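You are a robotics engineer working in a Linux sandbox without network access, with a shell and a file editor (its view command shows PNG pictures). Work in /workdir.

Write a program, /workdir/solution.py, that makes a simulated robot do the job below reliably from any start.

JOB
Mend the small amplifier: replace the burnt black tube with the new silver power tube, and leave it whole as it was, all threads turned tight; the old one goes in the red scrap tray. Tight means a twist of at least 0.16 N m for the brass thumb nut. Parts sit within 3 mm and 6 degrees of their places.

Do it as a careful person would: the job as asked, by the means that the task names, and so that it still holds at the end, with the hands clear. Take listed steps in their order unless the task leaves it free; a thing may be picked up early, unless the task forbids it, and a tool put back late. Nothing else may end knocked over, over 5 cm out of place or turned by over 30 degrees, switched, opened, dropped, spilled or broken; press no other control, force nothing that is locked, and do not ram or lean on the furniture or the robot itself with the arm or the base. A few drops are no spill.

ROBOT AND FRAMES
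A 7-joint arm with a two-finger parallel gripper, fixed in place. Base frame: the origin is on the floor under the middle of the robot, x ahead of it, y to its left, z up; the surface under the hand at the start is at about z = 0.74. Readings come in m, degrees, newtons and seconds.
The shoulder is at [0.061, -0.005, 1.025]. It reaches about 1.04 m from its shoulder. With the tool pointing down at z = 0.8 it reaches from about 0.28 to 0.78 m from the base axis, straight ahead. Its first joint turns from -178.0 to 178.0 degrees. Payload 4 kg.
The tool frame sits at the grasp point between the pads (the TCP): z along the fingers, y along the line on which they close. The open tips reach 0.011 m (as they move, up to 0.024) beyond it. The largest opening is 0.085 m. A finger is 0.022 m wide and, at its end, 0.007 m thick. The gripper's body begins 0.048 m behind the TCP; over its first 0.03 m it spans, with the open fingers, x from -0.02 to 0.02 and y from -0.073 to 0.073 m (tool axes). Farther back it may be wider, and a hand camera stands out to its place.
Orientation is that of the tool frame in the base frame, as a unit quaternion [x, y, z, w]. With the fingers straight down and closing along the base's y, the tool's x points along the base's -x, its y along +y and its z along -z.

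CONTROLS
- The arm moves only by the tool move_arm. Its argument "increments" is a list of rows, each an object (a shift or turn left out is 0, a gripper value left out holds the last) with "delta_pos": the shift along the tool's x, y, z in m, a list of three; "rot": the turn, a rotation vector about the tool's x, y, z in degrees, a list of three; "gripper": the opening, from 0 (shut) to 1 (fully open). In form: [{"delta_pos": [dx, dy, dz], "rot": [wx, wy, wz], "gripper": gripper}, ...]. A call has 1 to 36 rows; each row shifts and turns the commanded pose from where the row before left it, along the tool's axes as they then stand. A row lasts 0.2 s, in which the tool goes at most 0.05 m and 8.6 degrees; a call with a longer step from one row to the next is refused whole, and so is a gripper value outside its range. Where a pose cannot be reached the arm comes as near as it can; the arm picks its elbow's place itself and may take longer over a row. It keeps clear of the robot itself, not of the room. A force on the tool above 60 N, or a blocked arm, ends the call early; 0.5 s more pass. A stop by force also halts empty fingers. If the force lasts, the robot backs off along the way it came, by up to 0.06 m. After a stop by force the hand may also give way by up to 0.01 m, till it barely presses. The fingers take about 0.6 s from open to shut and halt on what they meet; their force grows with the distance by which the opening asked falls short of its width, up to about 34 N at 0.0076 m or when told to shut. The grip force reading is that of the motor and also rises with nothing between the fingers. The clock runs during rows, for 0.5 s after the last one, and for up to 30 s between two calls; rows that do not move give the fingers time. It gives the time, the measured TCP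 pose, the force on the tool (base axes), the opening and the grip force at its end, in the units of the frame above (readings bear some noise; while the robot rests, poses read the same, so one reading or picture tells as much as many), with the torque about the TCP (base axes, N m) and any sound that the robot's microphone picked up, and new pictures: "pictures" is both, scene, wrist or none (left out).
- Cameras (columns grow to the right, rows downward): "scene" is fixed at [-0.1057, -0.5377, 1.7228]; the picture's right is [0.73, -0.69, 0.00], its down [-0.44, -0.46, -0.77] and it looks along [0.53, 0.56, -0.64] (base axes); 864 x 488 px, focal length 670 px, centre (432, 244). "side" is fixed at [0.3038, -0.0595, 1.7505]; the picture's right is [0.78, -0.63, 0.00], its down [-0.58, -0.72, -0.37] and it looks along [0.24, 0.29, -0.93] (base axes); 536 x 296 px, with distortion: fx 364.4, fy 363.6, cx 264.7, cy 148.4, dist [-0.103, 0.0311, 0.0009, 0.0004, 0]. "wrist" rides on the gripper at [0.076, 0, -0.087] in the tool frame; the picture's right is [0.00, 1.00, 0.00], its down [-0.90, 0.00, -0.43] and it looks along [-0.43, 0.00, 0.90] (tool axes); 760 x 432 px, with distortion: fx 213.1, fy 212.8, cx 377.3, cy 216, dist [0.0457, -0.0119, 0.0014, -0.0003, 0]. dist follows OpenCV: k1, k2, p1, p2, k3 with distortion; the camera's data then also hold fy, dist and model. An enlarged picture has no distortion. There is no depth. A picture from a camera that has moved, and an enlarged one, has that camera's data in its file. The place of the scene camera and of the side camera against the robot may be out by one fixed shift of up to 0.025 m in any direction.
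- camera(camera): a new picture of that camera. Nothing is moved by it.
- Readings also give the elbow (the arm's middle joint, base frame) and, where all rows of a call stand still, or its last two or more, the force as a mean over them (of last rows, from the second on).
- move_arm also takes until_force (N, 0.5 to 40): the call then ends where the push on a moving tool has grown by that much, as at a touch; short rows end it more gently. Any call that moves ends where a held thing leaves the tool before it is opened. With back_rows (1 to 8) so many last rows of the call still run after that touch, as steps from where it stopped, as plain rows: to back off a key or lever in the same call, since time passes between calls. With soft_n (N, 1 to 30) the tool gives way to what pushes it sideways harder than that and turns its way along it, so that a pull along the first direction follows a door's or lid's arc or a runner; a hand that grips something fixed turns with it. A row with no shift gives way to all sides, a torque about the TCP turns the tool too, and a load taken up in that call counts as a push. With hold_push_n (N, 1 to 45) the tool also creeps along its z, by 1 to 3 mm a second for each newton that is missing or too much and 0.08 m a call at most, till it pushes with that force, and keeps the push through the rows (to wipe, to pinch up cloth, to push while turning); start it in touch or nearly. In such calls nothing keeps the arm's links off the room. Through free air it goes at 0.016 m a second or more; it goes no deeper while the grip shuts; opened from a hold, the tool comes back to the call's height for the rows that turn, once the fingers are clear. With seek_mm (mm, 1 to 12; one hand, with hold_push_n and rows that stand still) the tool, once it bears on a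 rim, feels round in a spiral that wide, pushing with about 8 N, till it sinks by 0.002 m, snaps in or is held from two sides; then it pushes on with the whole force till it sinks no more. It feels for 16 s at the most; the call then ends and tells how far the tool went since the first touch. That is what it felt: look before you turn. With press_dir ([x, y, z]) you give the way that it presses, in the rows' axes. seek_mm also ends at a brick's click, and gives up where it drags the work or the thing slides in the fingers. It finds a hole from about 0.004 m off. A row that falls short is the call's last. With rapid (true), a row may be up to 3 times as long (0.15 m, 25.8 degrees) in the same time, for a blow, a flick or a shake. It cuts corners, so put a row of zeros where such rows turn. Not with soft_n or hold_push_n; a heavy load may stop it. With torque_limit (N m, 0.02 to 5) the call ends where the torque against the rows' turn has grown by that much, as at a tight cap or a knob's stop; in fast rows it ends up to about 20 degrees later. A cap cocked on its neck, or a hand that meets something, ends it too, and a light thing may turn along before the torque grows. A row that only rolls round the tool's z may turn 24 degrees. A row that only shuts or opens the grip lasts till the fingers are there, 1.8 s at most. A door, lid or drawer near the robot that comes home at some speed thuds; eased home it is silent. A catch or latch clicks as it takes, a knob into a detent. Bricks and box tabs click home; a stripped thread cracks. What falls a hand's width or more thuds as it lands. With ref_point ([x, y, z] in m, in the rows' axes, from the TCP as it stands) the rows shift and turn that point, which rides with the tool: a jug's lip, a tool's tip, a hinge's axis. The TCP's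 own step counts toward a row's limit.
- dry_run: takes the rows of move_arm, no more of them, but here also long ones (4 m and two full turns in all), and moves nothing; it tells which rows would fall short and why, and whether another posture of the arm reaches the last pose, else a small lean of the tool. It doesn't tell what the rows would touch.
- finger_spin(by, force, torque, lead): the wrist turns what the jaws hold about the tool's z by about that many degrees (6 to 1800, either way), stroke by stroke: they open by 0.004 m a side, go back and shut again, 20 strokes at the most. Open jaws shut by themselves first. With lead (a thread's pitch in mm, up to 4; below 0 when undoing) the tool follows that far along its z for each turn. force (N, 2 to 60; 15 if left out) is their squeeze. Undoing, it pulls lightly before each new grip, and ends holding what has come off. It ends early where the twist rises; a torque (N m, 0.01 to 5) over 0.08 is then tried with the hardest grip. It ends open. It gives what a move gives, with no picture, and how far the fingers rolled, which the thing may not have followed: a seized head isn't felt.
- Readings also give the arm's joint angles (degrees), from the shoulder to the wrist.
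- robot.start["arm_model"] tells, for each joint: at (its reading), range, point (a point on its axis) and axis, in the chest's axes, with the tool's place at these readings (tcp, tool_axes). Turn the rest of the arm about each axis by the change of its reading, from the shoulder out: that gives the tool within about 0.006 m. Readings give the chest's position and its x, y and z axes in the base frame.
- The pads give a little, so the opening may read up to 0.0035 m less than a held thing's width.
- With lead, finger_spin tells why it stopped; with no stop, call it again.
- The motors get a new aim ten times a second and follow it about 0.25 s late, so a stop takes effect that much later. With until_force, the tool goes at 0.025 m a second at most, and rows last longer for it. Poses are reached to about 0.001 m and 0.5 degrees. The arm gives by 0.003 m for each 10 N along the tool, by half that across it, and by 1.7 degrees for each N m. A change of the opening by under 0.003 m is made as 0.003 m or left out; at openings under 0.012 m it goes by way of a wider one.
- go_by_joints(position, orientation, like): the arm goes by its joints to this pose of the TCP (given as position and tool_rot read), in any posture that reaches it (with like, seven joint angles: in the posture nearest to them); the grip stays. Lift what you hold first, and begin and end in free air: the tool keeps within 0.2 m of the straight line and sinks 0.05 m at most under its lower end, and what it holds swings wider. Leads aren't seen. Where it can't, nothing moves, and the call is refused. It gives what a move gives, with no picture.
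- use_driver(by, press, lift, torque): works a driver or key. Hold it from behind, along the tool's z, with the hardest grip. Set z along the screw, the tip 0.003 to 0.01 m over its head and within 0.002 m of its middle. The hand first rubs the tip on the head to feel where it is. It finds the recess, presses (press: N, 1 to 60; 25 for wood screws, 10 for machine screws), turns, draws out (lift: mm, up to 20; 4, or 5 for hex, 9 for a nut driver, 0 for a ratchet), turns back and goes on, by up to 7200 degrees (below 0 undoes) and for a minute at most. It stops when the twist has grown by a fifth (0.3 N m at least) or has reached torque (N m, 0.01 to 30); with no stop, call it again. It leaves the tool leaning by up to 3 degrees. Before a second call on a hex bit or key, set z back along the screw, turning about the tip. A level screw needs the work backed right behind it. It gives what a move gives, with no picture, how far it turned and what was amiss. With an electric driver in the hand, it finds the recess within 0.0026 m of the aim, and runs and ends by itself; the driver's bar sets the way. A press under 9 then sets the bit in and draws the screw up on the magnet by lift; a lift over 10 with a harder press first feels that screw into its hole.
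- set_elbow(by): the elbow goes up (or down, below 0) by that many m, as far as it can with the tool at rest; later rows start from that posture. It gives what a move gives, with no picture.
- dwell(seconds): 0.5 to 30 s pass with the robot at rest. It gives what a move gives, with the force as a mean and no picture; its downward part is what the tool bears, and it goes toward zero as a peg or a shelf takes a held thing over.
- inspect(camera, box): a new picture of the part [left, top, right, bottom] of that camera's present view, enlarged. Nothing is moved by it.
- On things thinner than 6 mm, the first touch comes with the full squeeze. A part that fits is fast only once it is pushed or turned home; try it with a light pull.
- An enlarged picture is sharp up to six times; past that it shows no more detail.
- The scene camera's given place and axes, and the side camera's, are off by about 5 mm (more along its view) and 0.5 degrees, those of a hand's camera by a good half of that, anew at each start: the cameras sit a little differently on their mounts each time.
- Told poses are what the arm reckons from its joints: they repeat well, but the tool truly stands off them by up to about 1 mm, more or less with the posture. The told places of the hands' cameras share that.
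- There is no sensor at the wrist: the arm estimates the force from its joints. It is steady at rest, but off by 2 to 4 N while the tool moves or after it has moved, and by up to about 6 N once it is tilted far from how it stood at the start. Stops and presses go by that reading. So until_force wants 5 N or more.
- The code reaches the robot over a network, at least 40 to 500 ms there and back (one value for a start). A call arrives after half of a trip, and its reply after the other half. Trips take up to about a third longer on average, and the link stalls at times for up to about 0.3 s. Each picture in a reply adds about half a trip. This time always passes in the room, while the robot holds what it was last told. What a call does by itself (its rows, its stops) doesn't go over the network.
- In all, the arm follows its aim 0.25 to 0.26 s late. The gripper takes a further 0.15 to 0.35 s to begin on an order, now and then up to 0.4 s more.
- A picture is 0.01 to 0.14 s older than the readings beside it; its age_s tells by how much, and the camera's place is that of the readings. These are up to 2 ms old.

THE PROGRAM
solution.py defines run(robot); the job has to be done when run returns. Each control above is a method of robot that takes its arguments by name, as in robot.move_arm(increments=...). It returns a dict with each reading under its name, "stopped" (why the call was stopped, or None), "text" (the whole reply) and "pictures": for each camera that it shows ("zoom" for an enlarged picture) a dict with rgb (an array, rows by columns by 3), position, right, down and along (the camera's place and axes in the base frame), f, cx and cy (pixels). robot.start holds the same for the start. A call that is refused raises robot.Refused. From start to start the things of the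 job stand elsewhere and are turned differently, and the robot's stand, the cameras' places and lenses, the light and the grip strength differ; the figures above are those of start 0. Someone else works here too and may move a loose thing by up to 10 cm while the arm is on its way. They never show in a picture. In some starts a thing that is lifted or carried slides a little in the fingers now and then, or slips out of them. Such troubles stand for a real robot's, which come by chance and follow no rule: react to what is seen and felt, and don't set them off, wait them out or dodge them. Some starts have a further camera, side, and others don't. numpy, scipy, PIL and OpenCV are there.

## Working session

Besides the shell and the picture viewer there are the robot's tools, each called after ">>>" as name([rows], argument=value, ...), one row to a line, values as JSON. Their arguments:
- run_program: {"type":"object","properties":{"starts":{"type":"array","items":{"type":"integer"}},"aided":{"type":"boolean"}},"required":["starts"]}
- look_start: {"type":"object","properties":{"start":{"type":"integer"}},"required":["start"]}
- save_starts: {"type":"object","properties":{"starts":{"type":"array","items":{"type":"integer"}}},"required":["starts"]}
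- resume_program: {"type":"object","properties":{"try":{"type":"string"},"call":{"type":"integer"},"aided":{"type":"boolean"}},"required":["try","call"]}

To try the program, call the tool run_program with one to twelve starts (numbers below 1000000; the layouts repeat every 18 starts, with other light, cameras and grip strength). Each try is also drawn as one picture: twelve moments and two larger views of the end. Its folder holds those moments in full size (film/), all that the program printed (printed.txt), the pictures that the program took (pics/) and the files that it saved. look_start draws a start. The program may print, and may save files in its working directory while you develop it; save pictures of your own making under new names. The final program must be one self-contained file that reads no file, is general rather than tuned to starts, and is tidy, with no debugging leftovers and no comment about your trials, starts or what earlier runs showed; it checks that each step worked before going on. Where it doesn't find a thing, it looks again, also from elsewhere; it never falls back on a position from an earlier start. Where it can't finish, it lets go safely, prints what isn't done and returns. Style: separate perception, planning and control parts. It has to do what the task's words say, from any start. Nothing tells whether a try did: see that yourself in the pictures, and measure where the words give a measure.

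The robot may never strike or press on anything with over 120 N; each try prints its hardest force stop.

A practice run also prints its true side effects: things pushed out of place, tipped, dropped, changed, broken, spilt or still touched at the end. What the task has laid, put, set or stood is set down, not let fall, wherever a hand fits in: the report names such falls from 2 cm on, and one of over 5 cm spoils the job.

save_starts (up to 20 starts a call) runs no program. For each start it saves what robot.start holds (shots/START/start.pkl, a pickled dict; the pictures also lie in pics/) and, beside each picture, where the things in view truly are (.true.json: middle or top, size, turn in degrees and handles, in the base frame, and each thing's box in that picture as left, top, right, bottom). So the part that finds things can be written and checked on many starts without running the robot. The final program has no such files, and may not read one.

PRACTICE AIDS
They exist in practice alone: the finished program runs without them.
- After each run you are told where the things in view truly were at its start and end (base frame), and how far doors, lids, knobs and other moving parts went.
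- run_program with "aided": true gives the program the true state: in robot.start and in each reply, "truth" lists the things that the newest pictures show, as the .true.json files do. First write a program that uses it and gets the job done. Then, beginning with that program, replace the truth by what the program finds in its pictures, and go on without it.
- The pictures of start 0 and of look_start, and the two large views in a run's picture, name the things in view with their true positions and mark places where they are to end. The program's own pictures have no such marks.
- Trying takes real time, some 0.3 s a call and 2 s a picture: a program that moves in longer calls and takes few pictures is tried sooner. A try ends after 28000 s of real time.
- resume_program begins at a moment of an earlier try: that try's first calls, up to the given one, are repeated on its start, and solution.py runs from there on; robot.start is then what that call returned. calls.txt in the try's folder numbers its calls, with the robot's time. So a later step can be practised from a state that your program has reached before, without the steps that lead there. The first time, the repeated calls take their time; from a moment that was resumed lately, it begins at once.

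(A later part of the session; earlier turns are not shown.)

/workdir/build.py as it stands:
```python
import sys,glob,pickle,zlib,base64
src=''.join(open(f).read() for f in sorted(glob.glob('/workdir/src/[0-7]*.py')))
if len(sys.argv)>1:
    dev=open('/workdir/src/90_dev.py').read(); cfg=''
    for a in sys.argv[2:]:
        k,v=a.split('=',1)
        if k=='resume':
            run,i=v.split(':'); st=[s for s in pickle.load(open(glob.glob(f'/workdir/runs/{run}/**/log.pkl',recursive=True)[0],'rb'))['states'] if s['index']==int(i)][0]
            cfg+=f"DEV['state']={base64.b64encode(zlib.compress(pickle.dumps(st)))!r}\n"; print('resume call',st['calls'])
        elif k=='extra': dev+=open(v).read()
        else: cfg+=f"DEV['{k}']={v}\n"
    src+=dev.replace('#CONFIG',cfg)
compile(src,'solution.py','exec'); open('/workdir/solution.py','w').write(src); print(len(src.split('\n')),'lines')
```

```bash
cd /workdir; cat src/50_job.py src/90_dev.py
```

```text
# ======================================================================================
# The job
# ======================================================================================

HOVER = 0.04            # over a grasp, with the finger tips above the thing
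STROKE = 220.0          # one turn of the wrist on a nut
TIGHT = 0.27            # N m asked for, with room for the wrist's rough reading
ATTEMPTS = 4
OVERVIEWS = [(-0.04, -0.01, 0.31, -180), (-0.08, -0.17, 0.24, -180), (-0.08, 0.15, 0.24, -180), (-0.12, -0.05, 0.27, -90), (-0.12, 0.05, 0.27, -270)]
NUT_VIEWS = [(0.27, -180, 0), (0.2, -180, 0), (0.2, -270, 0), (0.245, -270, -40), (0.245, -90, -40), (0.27, -90, 0), (0.2, -90, 0)]
PROBES = [(0, 0), (0, 0), (1, 0), (-1, 0), (0, 1), (0, -1), (1, 1), (-1, -1), (1, -1), (-1, 1), (2, 0), (-2, 0)]


class Job:
    def __init__(self, robot):
        self.robot, self.arm = robot, Arm(robot)
        self.camera, self.layout = Camera(robot, self.arm), Layout(Kinematics(robot.start))
        self.nuts = {1: Thing('left nut', NUT, 0.0235), -1: Thing('right nut', NUT, 0.0235)}
        self.tubes = {1: Thing('left tube', TUBE, 0.029), -1: Thing('right tube', TUBE, 0.029)}
        self.cage, self.keeper = Thing('cage', CAGE, 0.048), Thing('keeper bar', KEEPER, 0.0335)
        self.new_tube, self.tray, self.stand = Thing('silver tube', TUBE, 0.029), Thing('scrap tray', TRAY), Thing('stand', STAND)
        self.layout.things = [*self.nuts.values(), *self.tubes.values(), self.cage, self.keeper, self.new_tube, self.tray, self.stand]
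        self.mounted = set()        # the things that sit in their places on the amplifier
        self.held = self.grip = None
        self.burnt_side = None
        self.strokes = {}           # how many strokes each nut took to come off

    # ---- moving about ----

    def travel(self, target, opening=None):
        """Take the hand and its load over everything to a target."""
        points = [hand_skin(round(width, 3)) for width in (self.arm.opening, opening) if width is not None]
        if self.held:
            points.append(carry(self.grip, self.held.skin))
        path = self.layout.path(self.arm.aim, target, np.vstack(points), self.layout.blocks())
        self.arm.move(path[:1] + ([] if opening is None else [opening]) + path[1:], pace=0.022 if self.held else 0.035)
        if np.linalg.norm(self.arm.pose[:3, 3] - target[:3, 3]) > 0.005:
            self.arm.aim = self.arm.pose
            raise Trouble('the arm fell short of its goal')

    def view_from(self, x, y, z, heading, lean=0.0, opening=None):
        self.travel(self.layout.within_reach(self.layout.tool_at(x, y, z, heading, lean)), opening)

    # ---- finding things ----

    def find_amplifier(self):
        """Look down from near the robot, first where the first pictures suggest, until the nuts show."""
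        pictures = [Picture(data, opening=self.arm.opening if name == 'wrist' else None) for name, data in self.robot.start['pictures'].items()]
        guess = find_board(pictures)[0]
        first = np.clip(np.degrees(np.arctan2(guess[1, 3], guess[0, 3])), -50, 50)
        for bearing in (first, first / 3, -45, 0, 35):
            lookout = frame(yaw=bearing) @ tool_pose((0.43, 0, BOARD_LEVEL + 0.37), -180, 20)
            self.arm.go_by_joints(lookout, self.layout.kinematics.solve(lookout))
            board = find_board([self.camera.wide()])[0]
            picture = self.camera.of(LID, board, 0.1)
            pose, score = find_around(picture, LID, [board[:3, 3]], 0.09, lambda pose: pose[:3, 0] @ pose[:3, 3] > 0)
            if score > 0.7:
                self.layout.amplifier = pose
                self.enter_parts()
                return
        raise Trouble('the amplifier was not found')

    def seat(self, thing):
        """The pose of a part in its place on the amplifier."""
        for side in (1, -1):
            if thing is self.nuts[side]:
                return self.layout.at(0, side * STUD_Y, NUT_TOP)
            if thing is self.tubes[side]:
                return self.layout.at(0, side * SOCKET_Y, SOCKET_TOP, -90 * side, -90)
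        return self.layout.at(0, 0, CAGE_TOP if thing is self.cage else KEEPER_TOP, -90)

    def enter_parts(self):
        self.mounted = {*self.nuts.values(), *self.tubes.values(), self.cage, self.keeper}
        for thing in self.mounted:
            thing.pose = self.seat(thing)

    def calibrate(self):
        """See the nuts from all sides, which tells both the amplifier's place and the camera's."""
        sightings = []
        for height, heading, lean in NUT_VIEWS:
            self.view_from(0, 0, height, heading, lean)
            picture = self.camera.of(LID, self.layout.amplifier, 0.004)
            lid, _ = find_near(picture, LID, self.layout.amplifier, 0.01, (0.01, 0.01, 0.005, 0, 0, 5))
            for side in (1, -1):
                place = (0, side * STUD_Y, NUT_TOP)
                nut, score = find_near(picture, NUT, lid @ frame(place), 0.002, (0.003, 0.003, 0.003, 0, 0, 0))
                if score > SURE:
                    sightings.append((picture, place, picture.project(nut[:3, 3])))
            if len(sightings) >= 2:
                self.camera.mount, self.layout.amplifier, miss = calibrate(sightings, raised(lid, BOARD_LEVEL - lid[2, 3]))
        if len(sightings) < 8 or miss > 0.001:
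            raise Trouble('the nuts were not seen well enough')
        self.enter_parts()

    def pick_out(self, picture, thing, spots, reach):
        """Look for a loose thing around some spots (x, y) of a picture and note where it is."""
        def allowed(pose):
            return self.layout.in_view(picture.pose[:3, 3], spot(pose, *np.mean(thing.shape.bounds, axis=0)[:2], 0), thing)

        middles = [spot(self.layout.amplifier, x, y, thing.shape.rest) for x, y in spots]
        pose, score = find_around(picture, thing.shape, middles, reach, allowed)
        thing.pose = pose if score > thing.shape.sure else None
        return thing.pose is not None

    def search(self, things):
        """Look over the whole board, from further places as long as a thing is missing."""
        tiles = list(itertools.product((-0.11, 0.08), (-0.22, -0.01, 0.2)))
        for view in OVERVIEWS:
            self.view_from(*view, opening=None if self.held else FULL_OPENING)
            picture = self.camera.close(carry(self.layout.amplifier, corners((BOARD_X[0], BOARD_Y[0], 0), (BOARD_X[1], BOARD_Y[1], 0))))
            things = [thing for thing in things if not self.pick_out(picture, thing, tiles, 0.11)]
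            if not things:
                return
        if things != [self.stand]:
            raise Trouble(f'the {things[0].name} was not found')

    def confirm(self, thing):
        """Look again at a thing below the hand. True if it is still where it was thought to be."""
        before = thing.pose
        pose, score = find_near(self.camera.of(thing.shape, before, 0.015), thing.shape, before)
        if score > thing.shape.sure:
            thing.pose = pose
            return np.linalg.norm(pose[:3, 3] - before[:3, 3]) < 0.005
        self.mounted.discard(thing)
        thing.pose = None
        return False

    def find_stud(self, side):
        """The tip of a stud, as seen from where the hand is; its reckoned place if it does not show."""
        expected = self.layout.at(0, side * STUD_Y, STUD_TOP)
        pose, score = find_near(self.camera.of(STUD, expected), STUD, expected, 0.003, (0.002, 0.002, 0.0002, 0, 0, 0))
        return pose[:3, 3] if score > SURE else expected[:3, 3]

    def check_studs(self, heading):
        """Measure the studs past the held part, and set the amplifier's frame by them."""
        ahead = frame(yaw=heading)[:3, 0]
        self.view_from(-0.075, 0.055 * ahead[1], STUD_TOP + 0.02 - self.held.shape.bounds[0][2] + 0.02, heading)
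        left, right = self.find_stud(1), self.find_stud(-1)
        if abs(np.linalg.norm(left - right) - 2 * STUD_Y) < 0.001:
            middle = np.r_[(left + right)[:2] / 2, self.layout.amplifier[2, 3]]
            self.layout.amplifier = frame(middle, np.degrees(np.arctan2(*(left - right)[1::-1])) - 90)

    def find_burnt_tube(self):
        for x, heading in ((-0.08, -90), (-0.08, -270), (-0.12, -180)):
            self.view_from(x, 0.06 * frame(yaw=heading)[1, 0], 0.2, heading, opening=FULL_OPENING)
            picture = self.camera.close(np.vstack([carry(tube.pose, tube.skin) for tube in self.tubes.values()]))
            brightness = {side: glass_brightness(picture, tube.pose) for side, tube in self.tubes.items()}
            side = min(brightness, key=brightness.get)
            if brightness[-side] + 5 > 2 * (brightness[side] + 5):
                self.burnt_side, self.tubes[side].name = side, 'black tube'
                return
        raise Trouble('neither tube looks burnt')

    # ---- taking and setting down ----

    def reach_for(self, thing, grasps):
        """Hover over a thing, following it if it has been moved. Gives the grasp, or None if none has room."""
        for _ in range(ATTEMPTS + 1):
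            if thing.pose is None:
                self.search([thing])
            grasp, opening = self.layout.grasp(thing, grasps)
            if grasp is None:
                return None
            self.travel(raised(thing.pose @ grasp, HOVER), opening)
            self.arm.raise_elbow()
            if self.confirm(thing):
                return grasp
        raise Trouble(f'the {thing.name} does not stay in one place')

    def close_on(self, thing, grasp, height=HOVER):
        """Come down from a height over a grasp and shut the fingers."""
        target = thing.pose @ grasp
        self.arm.correct(raised(target, height - 0.006))
        self.arm.correct(raised(target, height - 0.008))
        if self.arm.feel(0.008 - height, 9, 0.005):
            raise Trouble(f'the fingers met something over the {thing.name}')
        self.arm.correct(target)
        error = step_between(target, self.arm.pose) * (1, 0, 1, 0, 1, 0)
        self.arm.set_opening(0.0)
        if abs(self.arm.opening - thing.width) > 0.003:
            self.arm.set_opening(thing.width + 0.012)
            raise Trouble(f'the fingers did not close on the {thing.name}')
        self.grip = np.linalg.inv(grasp @ motion(error))
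        if not thing.shape.period:
            self.grip = self.grip @ frame(yaw=stance_of(grasp)[0])

    def hold(self, thing):
        self.held, thing.pose = thing, None
        self.mounted.discard(thing)

    def take(self, thing, grasps=None):
        """Pick up a loose thing. False if the hand has no room for any of the grasps."""
        if self.held is thing:
            return True
        grasp = self.reach_for(thing, grasps or GRASPS[thing.shape])
        if grasp is None:
            if grasps:
                return False
            raise Trouble(f'the hand has no room around the {thing.name}')
        self.close_on(thing, grasp)
        way = STUD_TOP - KEEPER_TOP + 0.004 - thing.shape.bounds[0][2] if thing in self.mounted else 0.01
        self.hold(thing)
        if self.arm.feel(way, 18, 0.005):
            raise Trouble(f'the {thing.name} did not come free')
        self.check_grip()
        return True

    def check_grip(self):
        """Measure how the held thing sits in the fingers, and give its pose."""
        thing, expected = self.held, self.arm.pose @ self.grip
        if abs(self.arm.opening - thing.width) > 0.004:
            raise Trouble(f'the {thing.name} is not in the fingers')
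        pose, score = find_in_fingers(self.camera.of(thing.shape, expected, 0.014), thing.shape, expected)
        if score > thing.shape.sure_held:
            self.grip = np.linalg.inv(self.arm.pose) @ pose
        return self.arm.pose @ self.grip

    def tool_for(self, pose):
        return pose @ np.linalg.inv(self.grip)

    def let_go(self, spare=0.014):
        thing = self.held
        thing.pose = self.arm.pose @ self.grip
        self.arm.set_opening(thing.width + spare)
        self.held = None

    def set_down(self, pose, spare=0.014, height=0.02):
        """Lower the held thing to a pose until it bears there, and let go."""
        thing = self.held
        self.travel(raised(self.tool_for(pose), height))
        self.check_grip()
        self.arm.correct(raised(self.tool_for(pose), height - 0.003))
        self.arm.feel(0.009 - height, 8, 0.005) or self.arm.feel(-0.014, 5.5)
        if abs(self.arm.opening - thing.width) > 0.004 or (self.arm.pose @ self.grip)[2, 3] > pose[2, 3] + 0.005:
            raise Trouble(f'the {thing.name} did not come to rest in its place')
        self.let_go(spare)
        thing.pose = pose

    def park(self, wish, yaws=(0, 90, -90, 180), next_grasp=None):
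        self.set_down(self.layout.parking(self.held, self.grip, wish, yaws, next_grasp))

    def engage(self, pose, entry, marks):
        """Bring the held part's holes or spigot (marks) over their mates and a little way in.

        pose is where the part will sit, entry how far above that it first meets its mate.
        """
        for along, across in PROBES:
            self.check_grip()
            target = raised(shifted(pose, 0.0011 * (across * self.arm.pose[:3, 1] + along * np.cross(self.arm.pose[:3, 1], UP))), entry + 0.0015)
            self.arm.home_in(self.tool_for(target), carry(self.grip, marks))
            stopped = self.arm.feel(-0.0055, 6, 0.001)
            sunk = (carry(target, marks) - carry(self.check_grip(), marks))[:, 2].min()
            if sunk > (0.0042 if stopped else 0.0032):
                return
            self.arm.move([raised(self.arm.aim, 0.009)], pace=0.004)
        raise Trouble(f'the {self.held.name} did not go into its place')

    # ---- the steps ----

    def over_stud(self, stud, rise, heading):
        """The tool on a nut that stands by rise above its seat; heading counts from the wrist's middle."""
        height = self.layout.amplifier[2, 3] + NUT_TOP + NUT_GRASP_HEIGHT + rise
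        return tool_pose((*stud[:2], height), self.layout.kinematics.bearing(stud) - 180 + heading)

    def stroke(self, nut, stud, rise, way):
        """Open, wind the wrist back, grip and turn the nut: way is 1 to undo it, -1 to do it up."""
        start = wrap(stance_of(self.arm.aim)[0] - stance_of(self.over_stud(stud, rise, 0))[0])
        back = [self.over_stud(stud, rise, heading) for heading in np.linspace(start, -way * STROKE / 2, 11)[1:]]
        turn = [self.over_stud(stud, rise + way * PITCH * share * STROKE / 360, way * STROKE * (share - 0.5)) for share in np.linspace(0.1, 1, 10)]
        self.arm.move([nut.width + 0.01, *back[0 if abs(start + way * STROKE / 2) > 5 else -1:], 0.0, *turn], turn=23.5)
        if abs(self.arm.opening - nut.width) > 0.003:
            raise Trouble(f'the fingers lost the {nut.name}')
        return rise + way * PITCH * STROKE / 360

    def come_to_nut(self, nut, stud, rise, heading):
        target = self.over_stud(stud, rise, heading)
< truncated lines 278-295 >
...           self.grip = np.linalg.inv(tool_pose((0, 0, NUT_GRASP_HEIGHT), 0))
                    self.hold(nut)
                    return
                self.arm.move([gripping])
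        raise Trouble(f'the {nut.name} does not come off')

    def remove_nut(self, side):
        nut = self.nuts[side]
        if nut in self.mounted:
            self.unscrew(side)
        self.take(nut)
        self.check_grip()
        self.park((-0.02 + 0.03 * side, 0.15), (-90, 90, -180))

    def remove_cage(self):
        self.take(self.cage)
        self.park((-0.13, 0.17), (-90, 0, 180, 90))

    def remove_keeper(self):
        self.take(self.keeper)
        self.park((-0.01, 0.23), (180, 0, -90, 90))

    def pull_tube(self, tube):
        opening = round(tube.width + 0.012, 3)
        pose = self.layout.socket_place(tube, np.linalg.inv(SOCKET_GRASP), self.burnt_side, opening)
        if pose is None:
            raise Trouble('the hand has no room at the socket')
        tube.pose = pose
        self.travel(raised(pose @ SOCKET_GRASP, 0.075), opening)
        self.arm.raise_elbow()
        self.close_on(tube, SOCKET_GRASP, 0.075)
        if self.arm.feel(SPIGOT + 0.012, 35, 0.002):
            self.arm.set_opening(opening)
            raise Trouble('the black tube did not come out')
        self.hold(tube)

    def scrap_tube(self):
        tube = self.tubes[self.burnt_side]
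        if tube in self.mounted:
            self.pull_tube(tube)
        self.take(tube)
        for _ in range(ATTEMPTS):
            if self.tray.pose is None:
                self.search([self.tray])
            self.check_grip()
            self.travel(raised(self.tool_for(self.layout.tray_place(tube, self.grip, self.tray)), 0.075))
            if self.confirm(self.tray):
                self.check_grip()
                self.set_down(self.layout.tray_place(tube, self.grip, self.tray), 0.005, 0.035)
                return
        raise Trouble('the scrap tray does not stay in one place')

    def take_new_tube(self):
        """Take the silver tube with a leaning hand, after laying it elsewhere if there is no room for that."""
        tube = self.new_tube
        for _ in range(ATTEMPTS):
            if self.take(tube, [SOCKET_GRASP]):
                if self.layout.socket_place(tube, self.grip, self.burnt_side, round(tube.width + 0.008, 3)) is not None:
                    return
            self.take(tube)
            self.park((-0.11, -0.12), (180, -135, 135, -90, 90), SOCKET_GRASP)
        raise Trouble('the silver tube cannot be taken so that it goes in')

    def fit_tube(self):
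        tube, side = self.new_tube, self.burnt_side
        self.take_new_tube()
        pose = self.layout.socket_place(tube, self.grip, side, round(tube.width + 0.008, 3))
        self.travel(raised(self.tool_for(pose), 0.11))
        self.arm.raise_elbow()
        for height, lower in ((0.11, 0.06), (0.06, 0.02)):
            socket = frame(pose[:3, 3])
            socket, score = find_near(self.camera.of(SOCKET, socket), SOCKET, socket, 0.003, (0.002, 0.002, 0.0002, 0, 0, 0))
            self.check_grip()
            self.arm.correct(raised(self.tool_for(pose), height))
            if self.arm.feel(lower - height, 8, 0.005):
                raise Trouble('the silver tube met something over its socket')
        self.engage(pose, SPIGOT, np.array([(-SPIGOT, 0, 0)]))
        self.arm.feel(-0.022, 27, 0.001)
        if self.check_grip()[2, 3] > pose[2, 3] + 0.0015:
            raise Trouble('the silver tube did not go home')
        self.arm.move([raised(self.arm.aim, 0.001)])
        self.let_go(0.009)
        tube.pose = pose
        self.mounted.add(tube)

    def refit(self, thing):
        """Put the keeper bar or the cage back over the studs."""
        self.take(thing)
        heading = wrap(stance_of(self.tool_for(self.seat(thing)))[0] - yaw_of(self.layout.amplifier))
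        self.check_studs(heading)
        pose = self.seat(thing)
        clear = STUD_TOP - self.layout.local(pose)[2, 3] - thing.shape.bounds[0][2] + 0.008
        entry = STUD_TOP - self.layout.local(pose)[2, 3] + (0.008 if thing is self.keeper else 0.002)
        self.travel(raised(self.tool_for(pose), clear + 0.008))
        self.check_grip()
        self.arm.correct(raised(self.tool_for(pose), clear))
        if self.arm.feel(entry + 0.007 - clear, 8, 0.005):
            raise Trouble(f'the {thing.name} met something on its way down')
        self.engage(pose, entry, np.array([(x, 0, 0) for x in (-STUD_Y, STUD_Y)]))
        self.arm.feel(-entry - 0.002, 9, 0.002)
        if np.abs(carry(self.check_grip(), thing.skin) - carry(pose, thing.skin))[:, 2].max() > 0.003:
            raise Trouble(f'the {thing.name} did not come down to its seat')
        self.let_go()
        thing.pose = pose
        self.mounted.add(thing)

    def start_nut(self, side):
        """Set a nut on its stud and give it its first stroke."""
        nut = self.nuts[side]
        self.take(nut)
        entry, stud = STUD_TOP - CAGE_TOP, self.seat(nut)[:3, 3]
        pose = frame(stud, stance_of(self.over_stud(stud, 0, STROKE / 2))[0])
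        self.travel(raised(self.tool_for(pose), entry + 0.025))
        stud = self.find_stud(side)
        pose[:2, 3] = stud[:2]
        self.arm.move([raised(self.tool_for(pose), entry + 0.008)], pace=0.01)
        self.engage(pose, entry, np.array([(0, 0, -0.012)]))
        self.arm.feel(-0.005, 5, 0.001)
        gripping, axis = self.arm.aim, frame(stud)
        self.arm.move([axis @ frame((0, 0, -PITCH * angle / 360), -angle) @ np.linalg.inv(axis) @ gripping for angle in np.linspace(0, STROKE, 30)[1:]])
        self.let_go(0.01)
        nut.pose = raised(pose, PITCH * (self.strokes[side] - 1.5) * STROKE / 360)
        self.mounted.add(nut)

    def fasten_nut(self, side):
        nut = self.nuts[side]
        if nut not in self.mounted:
            self.start_nut(side)
            stud, rise = nut.pose[:3, 3], nut.pose[2, 3] - self.seat(nut)[2, 3]
            for _ in range(self.strokes[side] - 2):
                rise = self.stroke(nut, stud, rise, -1)
                nut.pose[2, 3] = self.seat(nut)[2, 3] + rise
            self.arm.move([nut.width + 0.01] + [self.over_stud(stud, rise, heading) for heading in np.linspace(-STROKE / 2, 0, 6)], turn=23.5)
        else:
            self.come_to_nut(nut, nut.pose[:3, 3], nut.pose[2, 3] - self.seat(nut)[2, 3], 0)
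        if not any(self.arm.spin_tight(TIGHT) for _ in range(2)):
            raise Trouble(f'the {nut.name} does not get tight')
        self.arm.move([nut.width + 0.012, raised(self.arm.aim, 0.025)])
        nut.pose = self.seat(nut)

    def withdraw(self):
        self.view_from(-0.1, 0, 0.3, -180, opening=FULL_OPENING)

    # ---- the whole ----

    def recover(self):
        """Note a thing that has left the fingers."""
        self.arm.read(self.robot.dwell(seconds=1.0))
        self.arm.aim = self.arm.pose
        if self.held and abs(self.arm.opening - self.held.width) > 0.004:
            self.held = None

    def steps(self):
        return [('find the amplifier', self.find_amplifier),
                ('measure the amplifier', self.calibrate),
                ('find the tray and the new tube', lambda: self.search([self.tray, self.stand, self.new_tube])),
                ('take off the left nut', lambda: self.remove_nut(1)),
                ('take off the right nut', lambda: self.remove_nut(-1)),
                ('take off the cage', self.remove_cage),
                ('take off the keeper bar', self.remove_keeper),
                ('tell the burnt tube', self.find_burnt_tube),
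                ('put the black tube in the scrap tray', self.scrap_tube),
                ('fit the silver tube', self.fit_tube),
                ('put back the keeper bar', lambda: self.refit(self.keeper)),
                ('put back the cage', lambda: self.refit(self.cage)),
                ('tighten the right nut', lambda: self.fasten_nut(-1)),
                ('tighten the left nut', lambda: self.fasten_nut(1)),
                ('withdraw', self.withdraw)]

    def attempt(self, title, step):
        for _ in range(ATTEMPTS):
            try:
                step()
                return True
            except (Trouble, self.robot.Refused) as trouble:
                print(f'{title}: {trouble}')
                self.recover()
        return False

    def run(self, first=0):
        steps = self.steps()
        for index, (title, step) in list(enumerate(steps))[first:]:
            if not self.attempt(title, step):
                print('Not done: ' + '; '.join(title for title, _ in steps[index:]))
                return
        print('The amplifier is mended.')


def run(robot):
    Job(robot).run()


# ---------------- development only ----------------
import pickle, time, base64, zlib, traceback
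np.set_printoptions(precision=1, suppress=True, linewidth=250)
DEV = dict(stop_after=99, state=None, truth=True)
#CONFIG
LOG = dict(events=[], calls=0, pics=0, job=None, truth=[], clock=0)
SHAPES = {s.name: s for s in (NUT, CAGE, KEEPER, TRAY, STAND, SOCKET, TUBE, STUD, LID)}

def _loc(p):
    L = LOG['job'].layout
    q = L.local(p) if L.amplifier is not None else p
    return q
def _fmt(p):
    q = _loc(p); return f"{q[:3, 3] * 1000} yaw {yaw_of(q):.1f} el {np.degrees(np.arcsin(np.clip(q[2, 0], -1, 1))):.1f}"

class Spy:
    def __init__(s, r): s.r = r; s.start = r.start; s.Refused = r.Refused
    def __getattr__(s, name):
        def call(**kw):
            LOG['calls'] += 1
            rep = getattr(s.r, name)(**kw)
            LOG['clock'] = rep.get('clock', LOG['clock'])
            if 'truth' in rep and name in ('inspect', 'camera'): LOG['truth'] = rep['truth']
            if name in ('inspect', 'camera'):
                for d in rep['pictures'].values(): d['n'] = LOG['calls']
            else:
                p = pose_of(rep['position'], Rotation.from_quat(rep['tool_rot']).as_matrix()); q = _loc(p); h, l = stance_of(q)
                o = {k: v for k, v in kw.items() if k in ('until_force', 'torque', 'by')}
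                print(f"  [{LOG['calls']}] {name[:9]} {len(kw.get('increments', []))} {o or ''} t={rep['clock']:.0f} p={q[:3, 3] * 1000} h={h:.1f} l={l:.1f} w={rep['gripper_width'] * 1000:.1f} F={np.array(rep['force'])} Tz={rep['wrist_torque'][2]} j={np.array(rep['joint angles']).astype(int)}",
                      ('STOP ' + str(rep['stopped'])[:110]) if rep['stopped'] else '', ('HEARD ' + str(rep['heard'])) if rep.get('heard') else '')
                if name == 'finger_spin': print('      ', rep['text'].split('\n')[0][:300], [l[:200] for l in rep['text'].split('\n') if 'roll' in l])
            return rep
        return call

_pinit = Picture.__init__
def _init(self, data, mount=np.eye(4), opening=None):
    _pinit(self, data, mount, opening); self.n = data.get('n', 0); self.mount = mount; self.opening = opening
Picture.__init__ = _init
TN = {'nut': 'nut', 'cage': 'cage', 'keeper bar': 'keeper', 'tube': 'tube', 'scrap tray': 'scrap tray', 'amplifier': 'cage'}
def _truth(shape, pose):
    c = spot(pose, *np.mean(shape.bounds, axis=0)) if shape.bounds else spot(pose, 0, 0, 0.096)
    T = [t for t in LOG['truth'] if shape.name in TN and TN[shape.name] in t['name'] and 'centre' in t and not (shape.name == 'tube' and 'cage' in t['name'])]
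    if not T: return ''
    t = min(T, key=lambda t: np.linalg.norm(t['centre'] - c))
    return f" TRUE d={_loc(frame(c))[:3, 3] * 1000 - _loc(frame(t['centre']))[:3, 3] * 1000} yaw {t['yaw']} tilt {t.get('tilt')}"
def _wrap(name):
    f = globals()[name]
    def g(picture, shape, *a, **k):
        t0 = time.process_time(); pose, score = f(picture, shape, *a, **k)
        extra = f" moved {step_between(a[0], pose) * [1e3, 1e3, 1e3, 1, 1, 1]}" if name != 'find_around' else ''
        print(f"    <{picture.n}> {name} {shape.name} s={score:.2f} " + ('' if pose is None else _fmt(pose) + extra + _truth(shape, pose)) + f" cpu {time.process_time() - t0:.1f}")
        LOG['events'].append(dict(f=name, n=picture.n, shape=shape.name, args=[x for x in a if not callable(x)], pose=pose, score=score, mount=picture.mount, opening=picture.opening,
                                  truth=LOG['truth'], amp=LOG['job'].layout.amplifier, tool=LOG['job'].arm.pose, step=LOG.get('step')))
        return pose, score
    globals()[name] = g
for _n in ('find_near', 'find_around', 'find_in_fingers'): _wrap(_n)
_cal = calibrate
def calibrate(s, a):
    m, A, miss = _cal(s, a); print('    calib', len(s), step_between(np.eye(4), m) * [1e3, 1e3, 1e3, 10, 10, 10], A[:3, 3] * 1000, round(yaw_of(A), 2), 'miss', round(miss * 1000, 2)); return m, A, miss
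_gb = glass_brightness
def glass_brightness(p, t):
    b = _gb(p, t); print('    brightness', b); return b

def _state(j):
    T = j.layout.things
    return dict(mount=j.camera.mount, amp=j.layout.amplifier, things=[(t.name, t.pose) for t in T], mounted=[T.index(t) for t in j.mounted], aim=j.arm.aim,
                plain={k: v for k, v in vars(j).items() if k in ('burnt_side', 'strokes', 'grip')}, held=T.index(j.held) if j.held else None)
def _restore(j, s):
    T = j.layout.things; j.camera.mount, j.layout.amplifier = s['mount'], s['amp']; vars(j).update(s['plain']); j.arm.aim = s['aim']
    for t, (n, p) in zip(T, s['things']): t.name, t.pose = n, p
    j.mounted = {T[i] for i in s['mounted']}; j.held = None if s['held'] is None else T[s['held']]

def run(robot):
    spy = Spy(robot); first = 0; st = DEV['state'] and pickle.loads(zlib.decompress(base64.b64decode(DEV['state'])))
    if st:
        spy.start = dict(st['start']); spy.start.update(robot.dwell(seconds=0.5)); spy.start['pictures'] = {'wrist': robot.camera(camera='wrist')['pictures']['wrist']}
        LOG['calls'] = st['calls'] + 2; first = st['index']
    job = LOG['job'] = Job(spy); states = []; summary = []
    if st: _restore(job, st)
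    keep = {k: spy.start[k] for k in ('arm_model', 'chest position', 'chest axes')}
    try:
        for index, (title, step) in list(enumerate(job.steps()))[first:]:
            if index > DEV['stop_after']: break
            print(f"== {index} {title} (after call {LOG['calls']})"); LOG['step'] = index
            states.append(dict(_state(job), index=index, calls=LOG['calls'], start=keep))
            def counted(step=step):
                try: step()
                except Trouble as t: summary.append(f"{index}:{str(t)[:70]}"); raise
            if not job.attempt(title, counted): summary.append('GAVE UP'); break
        else: summary.append('FINISHED')
        states.append(dict(_state(job), index=index, calls=LOG['calls'], start=keep))
    except Exception:
        traceback.print_exc(file=__import__('sys').stdout); summary.append('CRASH')
    finally:
        pickle.dump(dict(events=LOG['events'], states=states), open('log.pkl', 'wb'))
    print('\n' * 40 + ' ' * 3000); print('SUMMARY', summary, 't', LOG['clock'], 'calls', LOG['calls'], 'burnt', job.burnt_side)
```

```bash
cd /workdir; sed -n 270,302p src/50_job.py; cat tmp/dv.py; python3 build.py dev stop_after=2
```

```text
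        turn = [self.over_stud(stud, rise + way * PITCH * share * STROKE / 360, way * STROKE * (share - 0.5)) for share in np.linspace(0.1, 1, 10)]
        self.arm.move([nut.width + 0.01, *back[0 if abs(start + way * STROKE / 2) > 5 else -1:], 0.0, *turn], turn=23.5)
        if abs(self.arm.opening - nut.width) > 0.003:
            raise Trouble(f'the fingers lost the {nut.name}')
        return rise + way * PITCH * STROKE / 360

    def come_to_nut(self, nut, stud, rise, heading):
        target = self.over_stud(stud, rise, heading)
        self.travel(raised(target, 0.025), nut.width + 0.012)
        self.arm.correct(raised(target, 0.018))
        if self.arm.feel(-0.018, 9, 0.005):
            raise Trouble(f'the fingers met something over the {nut.name}')
        self.arm.correct(target)

    def unscrew(self, side):
        nut = self.nuts[side]
        stud, rise = self.seat(nut)[:3, 3], nut.pose[2, 3] - self.seat(nut)[2, 3]
        self.come_to_nut(nut, stud, rise, -STROKE / 2)
        while rise < STUD_TOP - CAGE_TOP:
            rise = self.stroke(nut, stud, rise, 1)
            nut.pose = raised(self.seat(nut), rise)
            self.strokes[side] = round(rise / PITCH * 360 / STROKE)
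            if rise > 0.0052:
                gripping = self.arm.aim
                if not self.arm.feel(0.008, 7, 0.001):
                    self.grip = np.linalg.inv(tool_pose((0, 0, NUT_GRASP_HEIGHT), 0))
                    self.hold(nut)
                    return
                self.arm.move([gripping])
        raise Trouble(f'the {nut.name} does not come off')

    def remove_nut(self, side):
        nut = self.nuts[side]
import json,glob,sys,time,pickle
import numpy as np, cv2
np.set_printoptions(precision=2,suppress=True,linewidth=220)
for f in sorted(glob.glob('/workdir/src/[0-7]*.py')): exec(compile(open(f).read(),f,'exec'))
def data(path):
    c=json.load(open(path[:-4]+'.json')); c['rgb']=cv2.imread(path)[:,:,::-1].copy(); return c
def draw(pic,items,label='',crop=None,mask=True):
    im=pic.image.astype(np.uint8)[:,:,::-1].copy()
    im=(255*(im/255.)**0.7).astype(np.uint8)
    if mask:
        cs,_=cv2.findContours(pic.clear,cv2.RETR_LIST,cv2.CHAIN_APPROX_NONE); cv2.drawContours(im,cs,-1,(255,0,0),1)
    K=2; im=cv2.resize(im,None,fx=K,fy=K,interpolation=cv2.INTER_CUBIC); allp=[]
    for k,(sh,pose) in enumerate(items):
        px,_=pic.trace(pic.outline(sh,pose),pose); allp.append(px)
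        for p in px: cv2.circle(im,tuple(int(v) for v in np.rint((p+.5)*K-.5)),2,[(0,255,0),(255,0,255),(0,255,255)][k%3],-1)
    if crop:
        p=np.vstack(allp)*K; c=(p.min(0)+p.max(0))/2; r=np.ptp(p,axis=0).max()*.5*crop+10
        M=np.array([[240/r,0,240-c[0]*240/r],[0,240/r,240-c[1]*240/r]]); im=cv2.warpAffine(im,M,(480,480),flags=cv2.INTER_AREA)
    for i,l in enumerate(label.split('\n')): cv2.putText(im,l,(4,16+18*i),0,0.55,(0,0,0),3); cv2.putText(im,l,(4,16+18*i),0,0.55,(0,255,255),1)
    return im
def sheet(ims,cols,w,out='/workdir/tmp/a.png'):
    ims=[cv2.resize(i,(w,int(i.shape[0]*w/i.shape[1])),interpolation=cv2.INTER_AREA) for i in ims]
    H=max(i.shape[0] for i in ims); ims=[np.pad(i,((0,H-i.shape[0]),(0,0),(0,0))) for i in ims]
    while len(ims)%cols: ims.append(np.zeros_like(ims[0]))
    cv2.imwrite(out,np.vstack([np.hstack(ims[j:j+cols]) for j in range(0,len(ims),cols)]))
1496 lines
```

>>> run_program(starts=[0,1,3,6,9,15], aided=true)

```text
start 0: the program ran to its end; ended at 56 s after 22 calls; force stops 0; side effects: none; picture: runs/009_start0/film.png
truly, at the start (base frame, m): tube cage middle [0.583, 0.225, 0.843], turned -90.0 degrees; silver power tube middle [0.455, -0.023, 0.763], turned 160.0 degrees; brass thumb nut middle [0.583, 0.283, 0.895], turned -90.0 degrees; brass thumb nut middle [0.583, 0.167, 0.895], turned -90.0 degrees; scrap top [0.443, 0.16, 0.751], turned 135.0 degrees; red scrap tray middle [0.443, 0.16, 0.762], turned 135.0 degrees; amplifier chassis middle [0.605, 0.225, 0.823], turned -90.0 degrees; blue job board middle [0.573, 0.215, 0.75], turned -90.0 degrees
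truly, at the end (base frame, m): tube cage middle [0.583, 0.225, 0.843], turned -90.0 degrees; silver power tube middle [0.455, -0.023, 0.763], turned 160.0 degrees; brass thumb nut middle [0.583, 0.283, 0.895], turned -90.0 degrees; brass thumb nut middle [0.583, 0.167, 0.895], turned -90.0 degrees; scrap top [0.443, 0.16, 0.751], turned 135.0 degrees; amplifier chassis middle [0.605, 0.225, 0.823], turned -90.0 degrees; blue job board middle [0.573, 0.215, 0.75], turned -90.0 degrees; red scrap tray middle [0.443, 0.16, 0.762], turned 135.0 degrees; amplifier leaflet middle [0.853, 0.215, 0.873], turned -90.0 degrees; fretboard oil bottle middle [0.558, 0.525, 0.78], turned -90.0 degrees; string cleaner bottle middle [0.628, 0.525, 0.782], turned -90.0 degrees; fret wax bottle middle [0.483, 0.525, 0.766], turned -90.0 degrees; guitar polish bottle middle [0.703, 0.525, 0.79], turned -90.0 degrees
                                                                                                                                                                                                                                                                                                                                                                                                                                                                                                                                                                                                                                                                                                                                                                                                                                                                                                                                                                                                                                                                                                                                                                                                                                                                                                                                                                                                                                                                                                                                             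                                                                                                                                                                                                                                                                                                                                                                                                                                                                                                                                                                                                                                                                                                                                                                                                                                                                                                                                                                              
SUMMARY ['2:the arm fell short of its goal'] t 56.0 calls 22 burnt None

start 1: the program ran to its end; ended at 40 s after 20 calls; force stops 0; side effects: none; picture: runs/009_start1/film.png
truly, at the start (base frame, m): tube cage middle [0.571, 0.395, 0.843], turned -45.0 degrees; silver power tube middle [0.692, 0.183, 0.763], turned -141.0 degrees; brass thumb nut middle [0.53, 0.436, 0.895], turned -45.0 degrees; brass thumb nut middle [0.612, 0.354, 0.895], turned -45.0 degrees; scrap top [0.762, 0.288, 0.751], turned -45.0 degrees; fret wax bottle middle [0.288, 0.536, 0.766], turned -45.0 degrees
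truly, at the end (base frame, m): tube cage middle [0.571, 0.395, 0.843], turned -45.0 degrees; silver power tube middle [0.692, 0.183, 0.763], turned -141.0 degrees; brass thumb nut middle [0.53, 0.436, 0.895], turned -45.0 degrees; brass thumb nut middle [0.612, 0.354, 0.895], turned -45.0 degrees; scrap top [0.762, 0.288, 0.751], turned -45.0 degrees; amplifier chassis middle [0.587, 0.41, 0.823], turned -45.0 degrees; blue job board middle [0.571, 0.38, 0.75], turned -45.0 degrees; amplifier leaflet middle [0.769, 0.578, 0.873], turned -45.0 degrees; red scrap tray middle [0.762, 0.288, 0.762], turned -45.0 degrees; fretboard oil bottle middle [0.342, 0.589, 0.78], turned -45.0 degrees; string cleaner bottle middle [0.391, 0.639, 0.782], turned -45.0 degrees; fret wax bottle middle [0.288, 0.536, 0.766], turned -45.0 degrees; guitar polish bottle middle [0.444, 0.692, 0.79], turned -45.0 degrees
                                                                                                                                                                                                                                                                                                                                                                                                                                                                                                                                                                                                                                                                                                                                                                                                                                                                                                                                                                                                                                                                                                                                                                                                                                                                                                                                                                                                                                                                                                                                              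                                                                                                                                                                                                                                                                                                                                                                                                                                                                                                                                                                                                                                                                                                                                                                                                                                                      
SUMMARY ['1:the arm fell short of its goal', '1:the arm fell short of its goal', '1:the arm fell short of its goal', '1:the arm fell short of its goal', 'GAVE UP'] t 39.9 calls 20 burnt None

start 3: the program ran to its end; ended at 55 s after 22 calls; force stops 0; side effects: none; picture: runs/009_start3/film.png
truly, at the start (base frame, m): tube cage middle [0.465, 0.359, 0.843], turned -45.0 degrees; silver power tube middle [0.435, 0.152, 0.761], turned -36.0 degrees; brass thumb nut middle [0.424, 0.4, 0.895], turned -45.0 degrees; brass thumb nut middle [0.506, 0.318, 0.895], turned -45.0 degrees; scrap top [0.656, 0.253, 0.751], turned -45.0 degrees
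truly, at the end (base frame, m): tube cage middle [0.465, 0.359, 0.843], turned -45.0 degrees; silver power tube middle [0.435, 0.152, 0.761], turned -36.0 degrees; brass thumb nut middle [0.424, 0.4, 0.895], turned -45.0 degrees; brass thumb nut middle [0.506, 0.318, 0.895], turned -45.0 degrees; scrap top [0.656, 0.253, 0.751], turned -45.0 degrees; amplifier chassis middle [0.481, 0.375, 0.823], turned -45.0 degrees; blue job board middle [0.465, 0.345, 0.75], turned -45.0 degrees; red scrap tray middle [0.656, 0.253, 0.762], turned -45.0 degrees; amplifier leaflet middle [0.663, 0.543, 0.873], turned -45.0 degrees; fretboard oil bottle middle [0.235, 0.554, 0.78], turned -45.0 degrees; string cleaner bottle middle [0.285, 0.603, 0.782], turned -45.0 degrees; fret wax bottle middle [0.182, 0.501, 0.766], turned -45.0 degrees; guitar polish bottle middle [0.338, 0.656, 0.79], turned -45.0 degrees
                                                                                                                                                                                                                                                                                                                                                                                                                                                                                                                                                                                                                                                                                                                                                                                                                                                                                                                                                                                                                                                                                                                                                                                                                                                                                                                                                                                                                                                                                                                                              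                                                                                                                                                                                                                                                                                                                                                                                                                                                                                                                                                                                                                                                                                                                                                                                                                                                                                                                                                                             
SUMMARY ['2:the arm fell short of its goal'] t 54.7 calls 22 burnt None

start 6: the program ran to its end; ended at 50 s after 22 calls; force stops 0; side effects: none; picture: runs/009_start6/film.png
truly, at the start (base frame, m): tube cage middle [0.533, -0.125, 0.843], turned -90.0 degrees; silver power tube middle [0.365, -0.324, 0.763], turned 78.0 degrees; brass thumb nut middle [0.533, -0.067, 0.895], turned -90.0 degrees; brass thumb nut middle [0.533, -0.183, 0.895], turned -90.0 degrees; scrap top [0.593, -0.335, 0.751], turned -90.0 degrees; fret wax bottle middle [0.433, 0.175, 0.766], turned -90.0 degrees; fretboard oil bottle middle [0.508, 0.175, 0.78], turned -90.0 degrees; amplifier chassis middle [0.555, -0.125, 0.823], turned -90.0 degrees; string cleaner bottle middle [0.578, 0.175, 0.782], turned -90.0 degrees
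truly, at the end (base frame, m): tube cage middle [0.533, -0.125, 0.843], turned -90.0 degrees; silver power tube middle [0.365, -0.324, 0.763], turned 78.0 degrees; brass thumb nut middle [0.533, -0.067, 0.895], turned -90.0 degrees; brass thumb nut middle [0.533, -0.183, 0.895], turned -90.0 degrees; scrap top [0.593, -0.335, 0.751], turned -90.0 degrees; amplifier chassis middle [0.555, -0.125, 0.823], turned -90.0 degrees; blue job board middle [0.523, -0.135, 0.75], turned -90.0 degrees; red scrap tray middle [0.593, -0.335, 0.762], turned -90.0 degrees; amplifier leaflet middle [0.803, -0.135, 0.873], turned -90.0 degrees; fretboard oil bottle middle [0.508, 0.175, 0.78], turned -90.0 degrees; string cleaner bottle middle [0.578, 0.175, 0.782], turned -90.0 degrees; fret wax bottle middle [0.433, 0.175, 0.766], turned -90.0 degrees; guitar polish bottle middle [0.653, 0.175, 0.79], turned -90.0 degrees
                                                                                                                                                                                                                                                                                                                                                                                                                                                                                                                                                                                                                                                                                                                                                                                                                                                                                                                                                                                                                                                                                                                                                                                                                                                                                                                                                                                                                                                                                                                                    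                                                                                                                                                                                                                                                                                                                                                                                                                                                                                                                                                                                                                                                                                                                                                                                                                                                                                                                                                                                       
SUMMARY ['2:the arm fell short of its goal'] t 50.2 calls 22 burnt None

start 9: the program ran to its end; ended at 129 s after 64 calls; force stops 0; side effects: none; picture: runs/009_start9/film.png
truly, at the start (base frame, m): tube cage middle [0.633, 0.075, 0.843], turned -90.0 degrees; silver power tube middle [0.496, 0.055, 0.763], turned -10.0 degrees; brass thumb nut middle [0.633, 0.133, 0.895], turned -90.0 degrees; brass thumb nut middle [0.633, 0.017, 0.895], turned -90.0 degrees; scrap top [0.693, -0.135, 0.751], turned -90.0 degrees; fret wax bottle middle [0.533, 0.375, 0.766], turned -90.0 degrees; amplifier chassis middle [0.656, 0.075, 0.823], turned -90.0 degrees; blue job board middle [0.623, 0.065, 0.75], turned -90.0 degrees; fretboard oil bottle middle [0.608, 0.375, 0.78], turned -90.0 degrees
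truly, at the end (base frame, m): tube cage middle [0.633, 0.075, 0.843], turned -90.0 degrees; silver power tube middle [0.496, 0.055, 0.763], turned -10.0 degrees; brass thumb nut middle [0.633, 0.133, 0.895], turned -90.0 degrees; brass thumb nut middle [0.633, 0.017, 0.895], turned -90.0 degrees; scrap top [0.693, -0.135, 0.751], turned -90.0 degrees; fret wax bottle middle [0.533, 0.375, 0.766], turned -90.0 degrees; fretboard oil bottle middle [0.608, 0.375, 0.78], turned -90.0 degrees
                                                                                                                                                                                                                                                                                                                                                                                                                                                                                                                                                                                                                                                                                                                                                                                                                                                                                                                                                                                                                                                                                                                                                                                                                                                                                                                                                                                                                                                                                                                                                                                                                                                                                                                                                                                                                                                                                                                                                                              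                                                                                                                                                                                                                                                                                                                                                                                                                                 
SUMMARY ['0:the amplifier was not found', '0:the amplifier was not found', '0:the amplifier was not found', '0:the amplifier was not found', 'GAVE UP'] t 128.5 calls 64 burnt None

start 15: the program ran to its end; ended at 60 s after 22 calls; force stops 0; side effects: none; picture: runs/009_start15/film.png
truly, at the start (base frame, m): tube cage middle [0.683, 0.025, 0.843], turned -90.0 degrees; silver power tube middle [0.661, -0.19, 0.763], turned -49.0 degrees; brass thumb nut middle [0.683, 0.083, 0.895], turned -90.0 degrees; brass thumb nut middle [0.683, -0.033, 0.895], turned -90.0 degrees; scrap top [0.743, -0.185, 0.751], turned -90.0 degrees; wooden care kit middle [0.648, -0.4, 0.755], turned -90.0 degrees
truly, at the end (base frame, m): tube cage middle [0.683, 0.025, 0.843], turned -90.0 degrees; silver power tube middle [0.661, -0.19, 0.763], turned -49.0 degrees; brass thumb nut middle [0.683, 0.083, 0.895], turned -90.0 degrees; brass thumb nut middle [0.683, -0.033, 0.895], turned -90.0 degrees; scrap top [0.743, -0.185, 0.751], turned -90.0 degrees; amplifier chassis middle [0.706, 0.025, 0.823], turned -90.0 degrees; blue job board middle [0.673, 0.015, 0.75], turned -90.0 degrees; red scrap tray middle [0.743, -0.185, 0.762], turned -90.0 degrees; amplifier leaflet middle [0.953, 0.015, 0.873], turned -90.0 degrees; fretboard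 oil bottle middle [0.658, 0.325, 0.78], turned -90.0 degrees; string cleaner bottle middle [0.728, 0.325, 0.782], turned -90.0 degrees; fret wax bottle middle [0.583, 0.325, 0.766], turned -90.0 degrees; guitar polish bottle middle [0.803, 0.325, 0.79], turned -90.0 degrees
                                                                                                                                                                                                                                                                                                                                                                                                                                                                                                                                                                                                                                                                                                                                                                                                                                                                                                                                                                                                                                                                                                                                                                                                                                                                                                                                                                                                                                                                                                                                                                                                                                                                                                                                                                                                                                                                                                                                                                                                                                                                                                                                                                                                            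                                                                                                                                                                                                                                                                                                               
SUMMARY ['2:the arm fell short of its goal'] t 59.3 calls 22 burnt None
```

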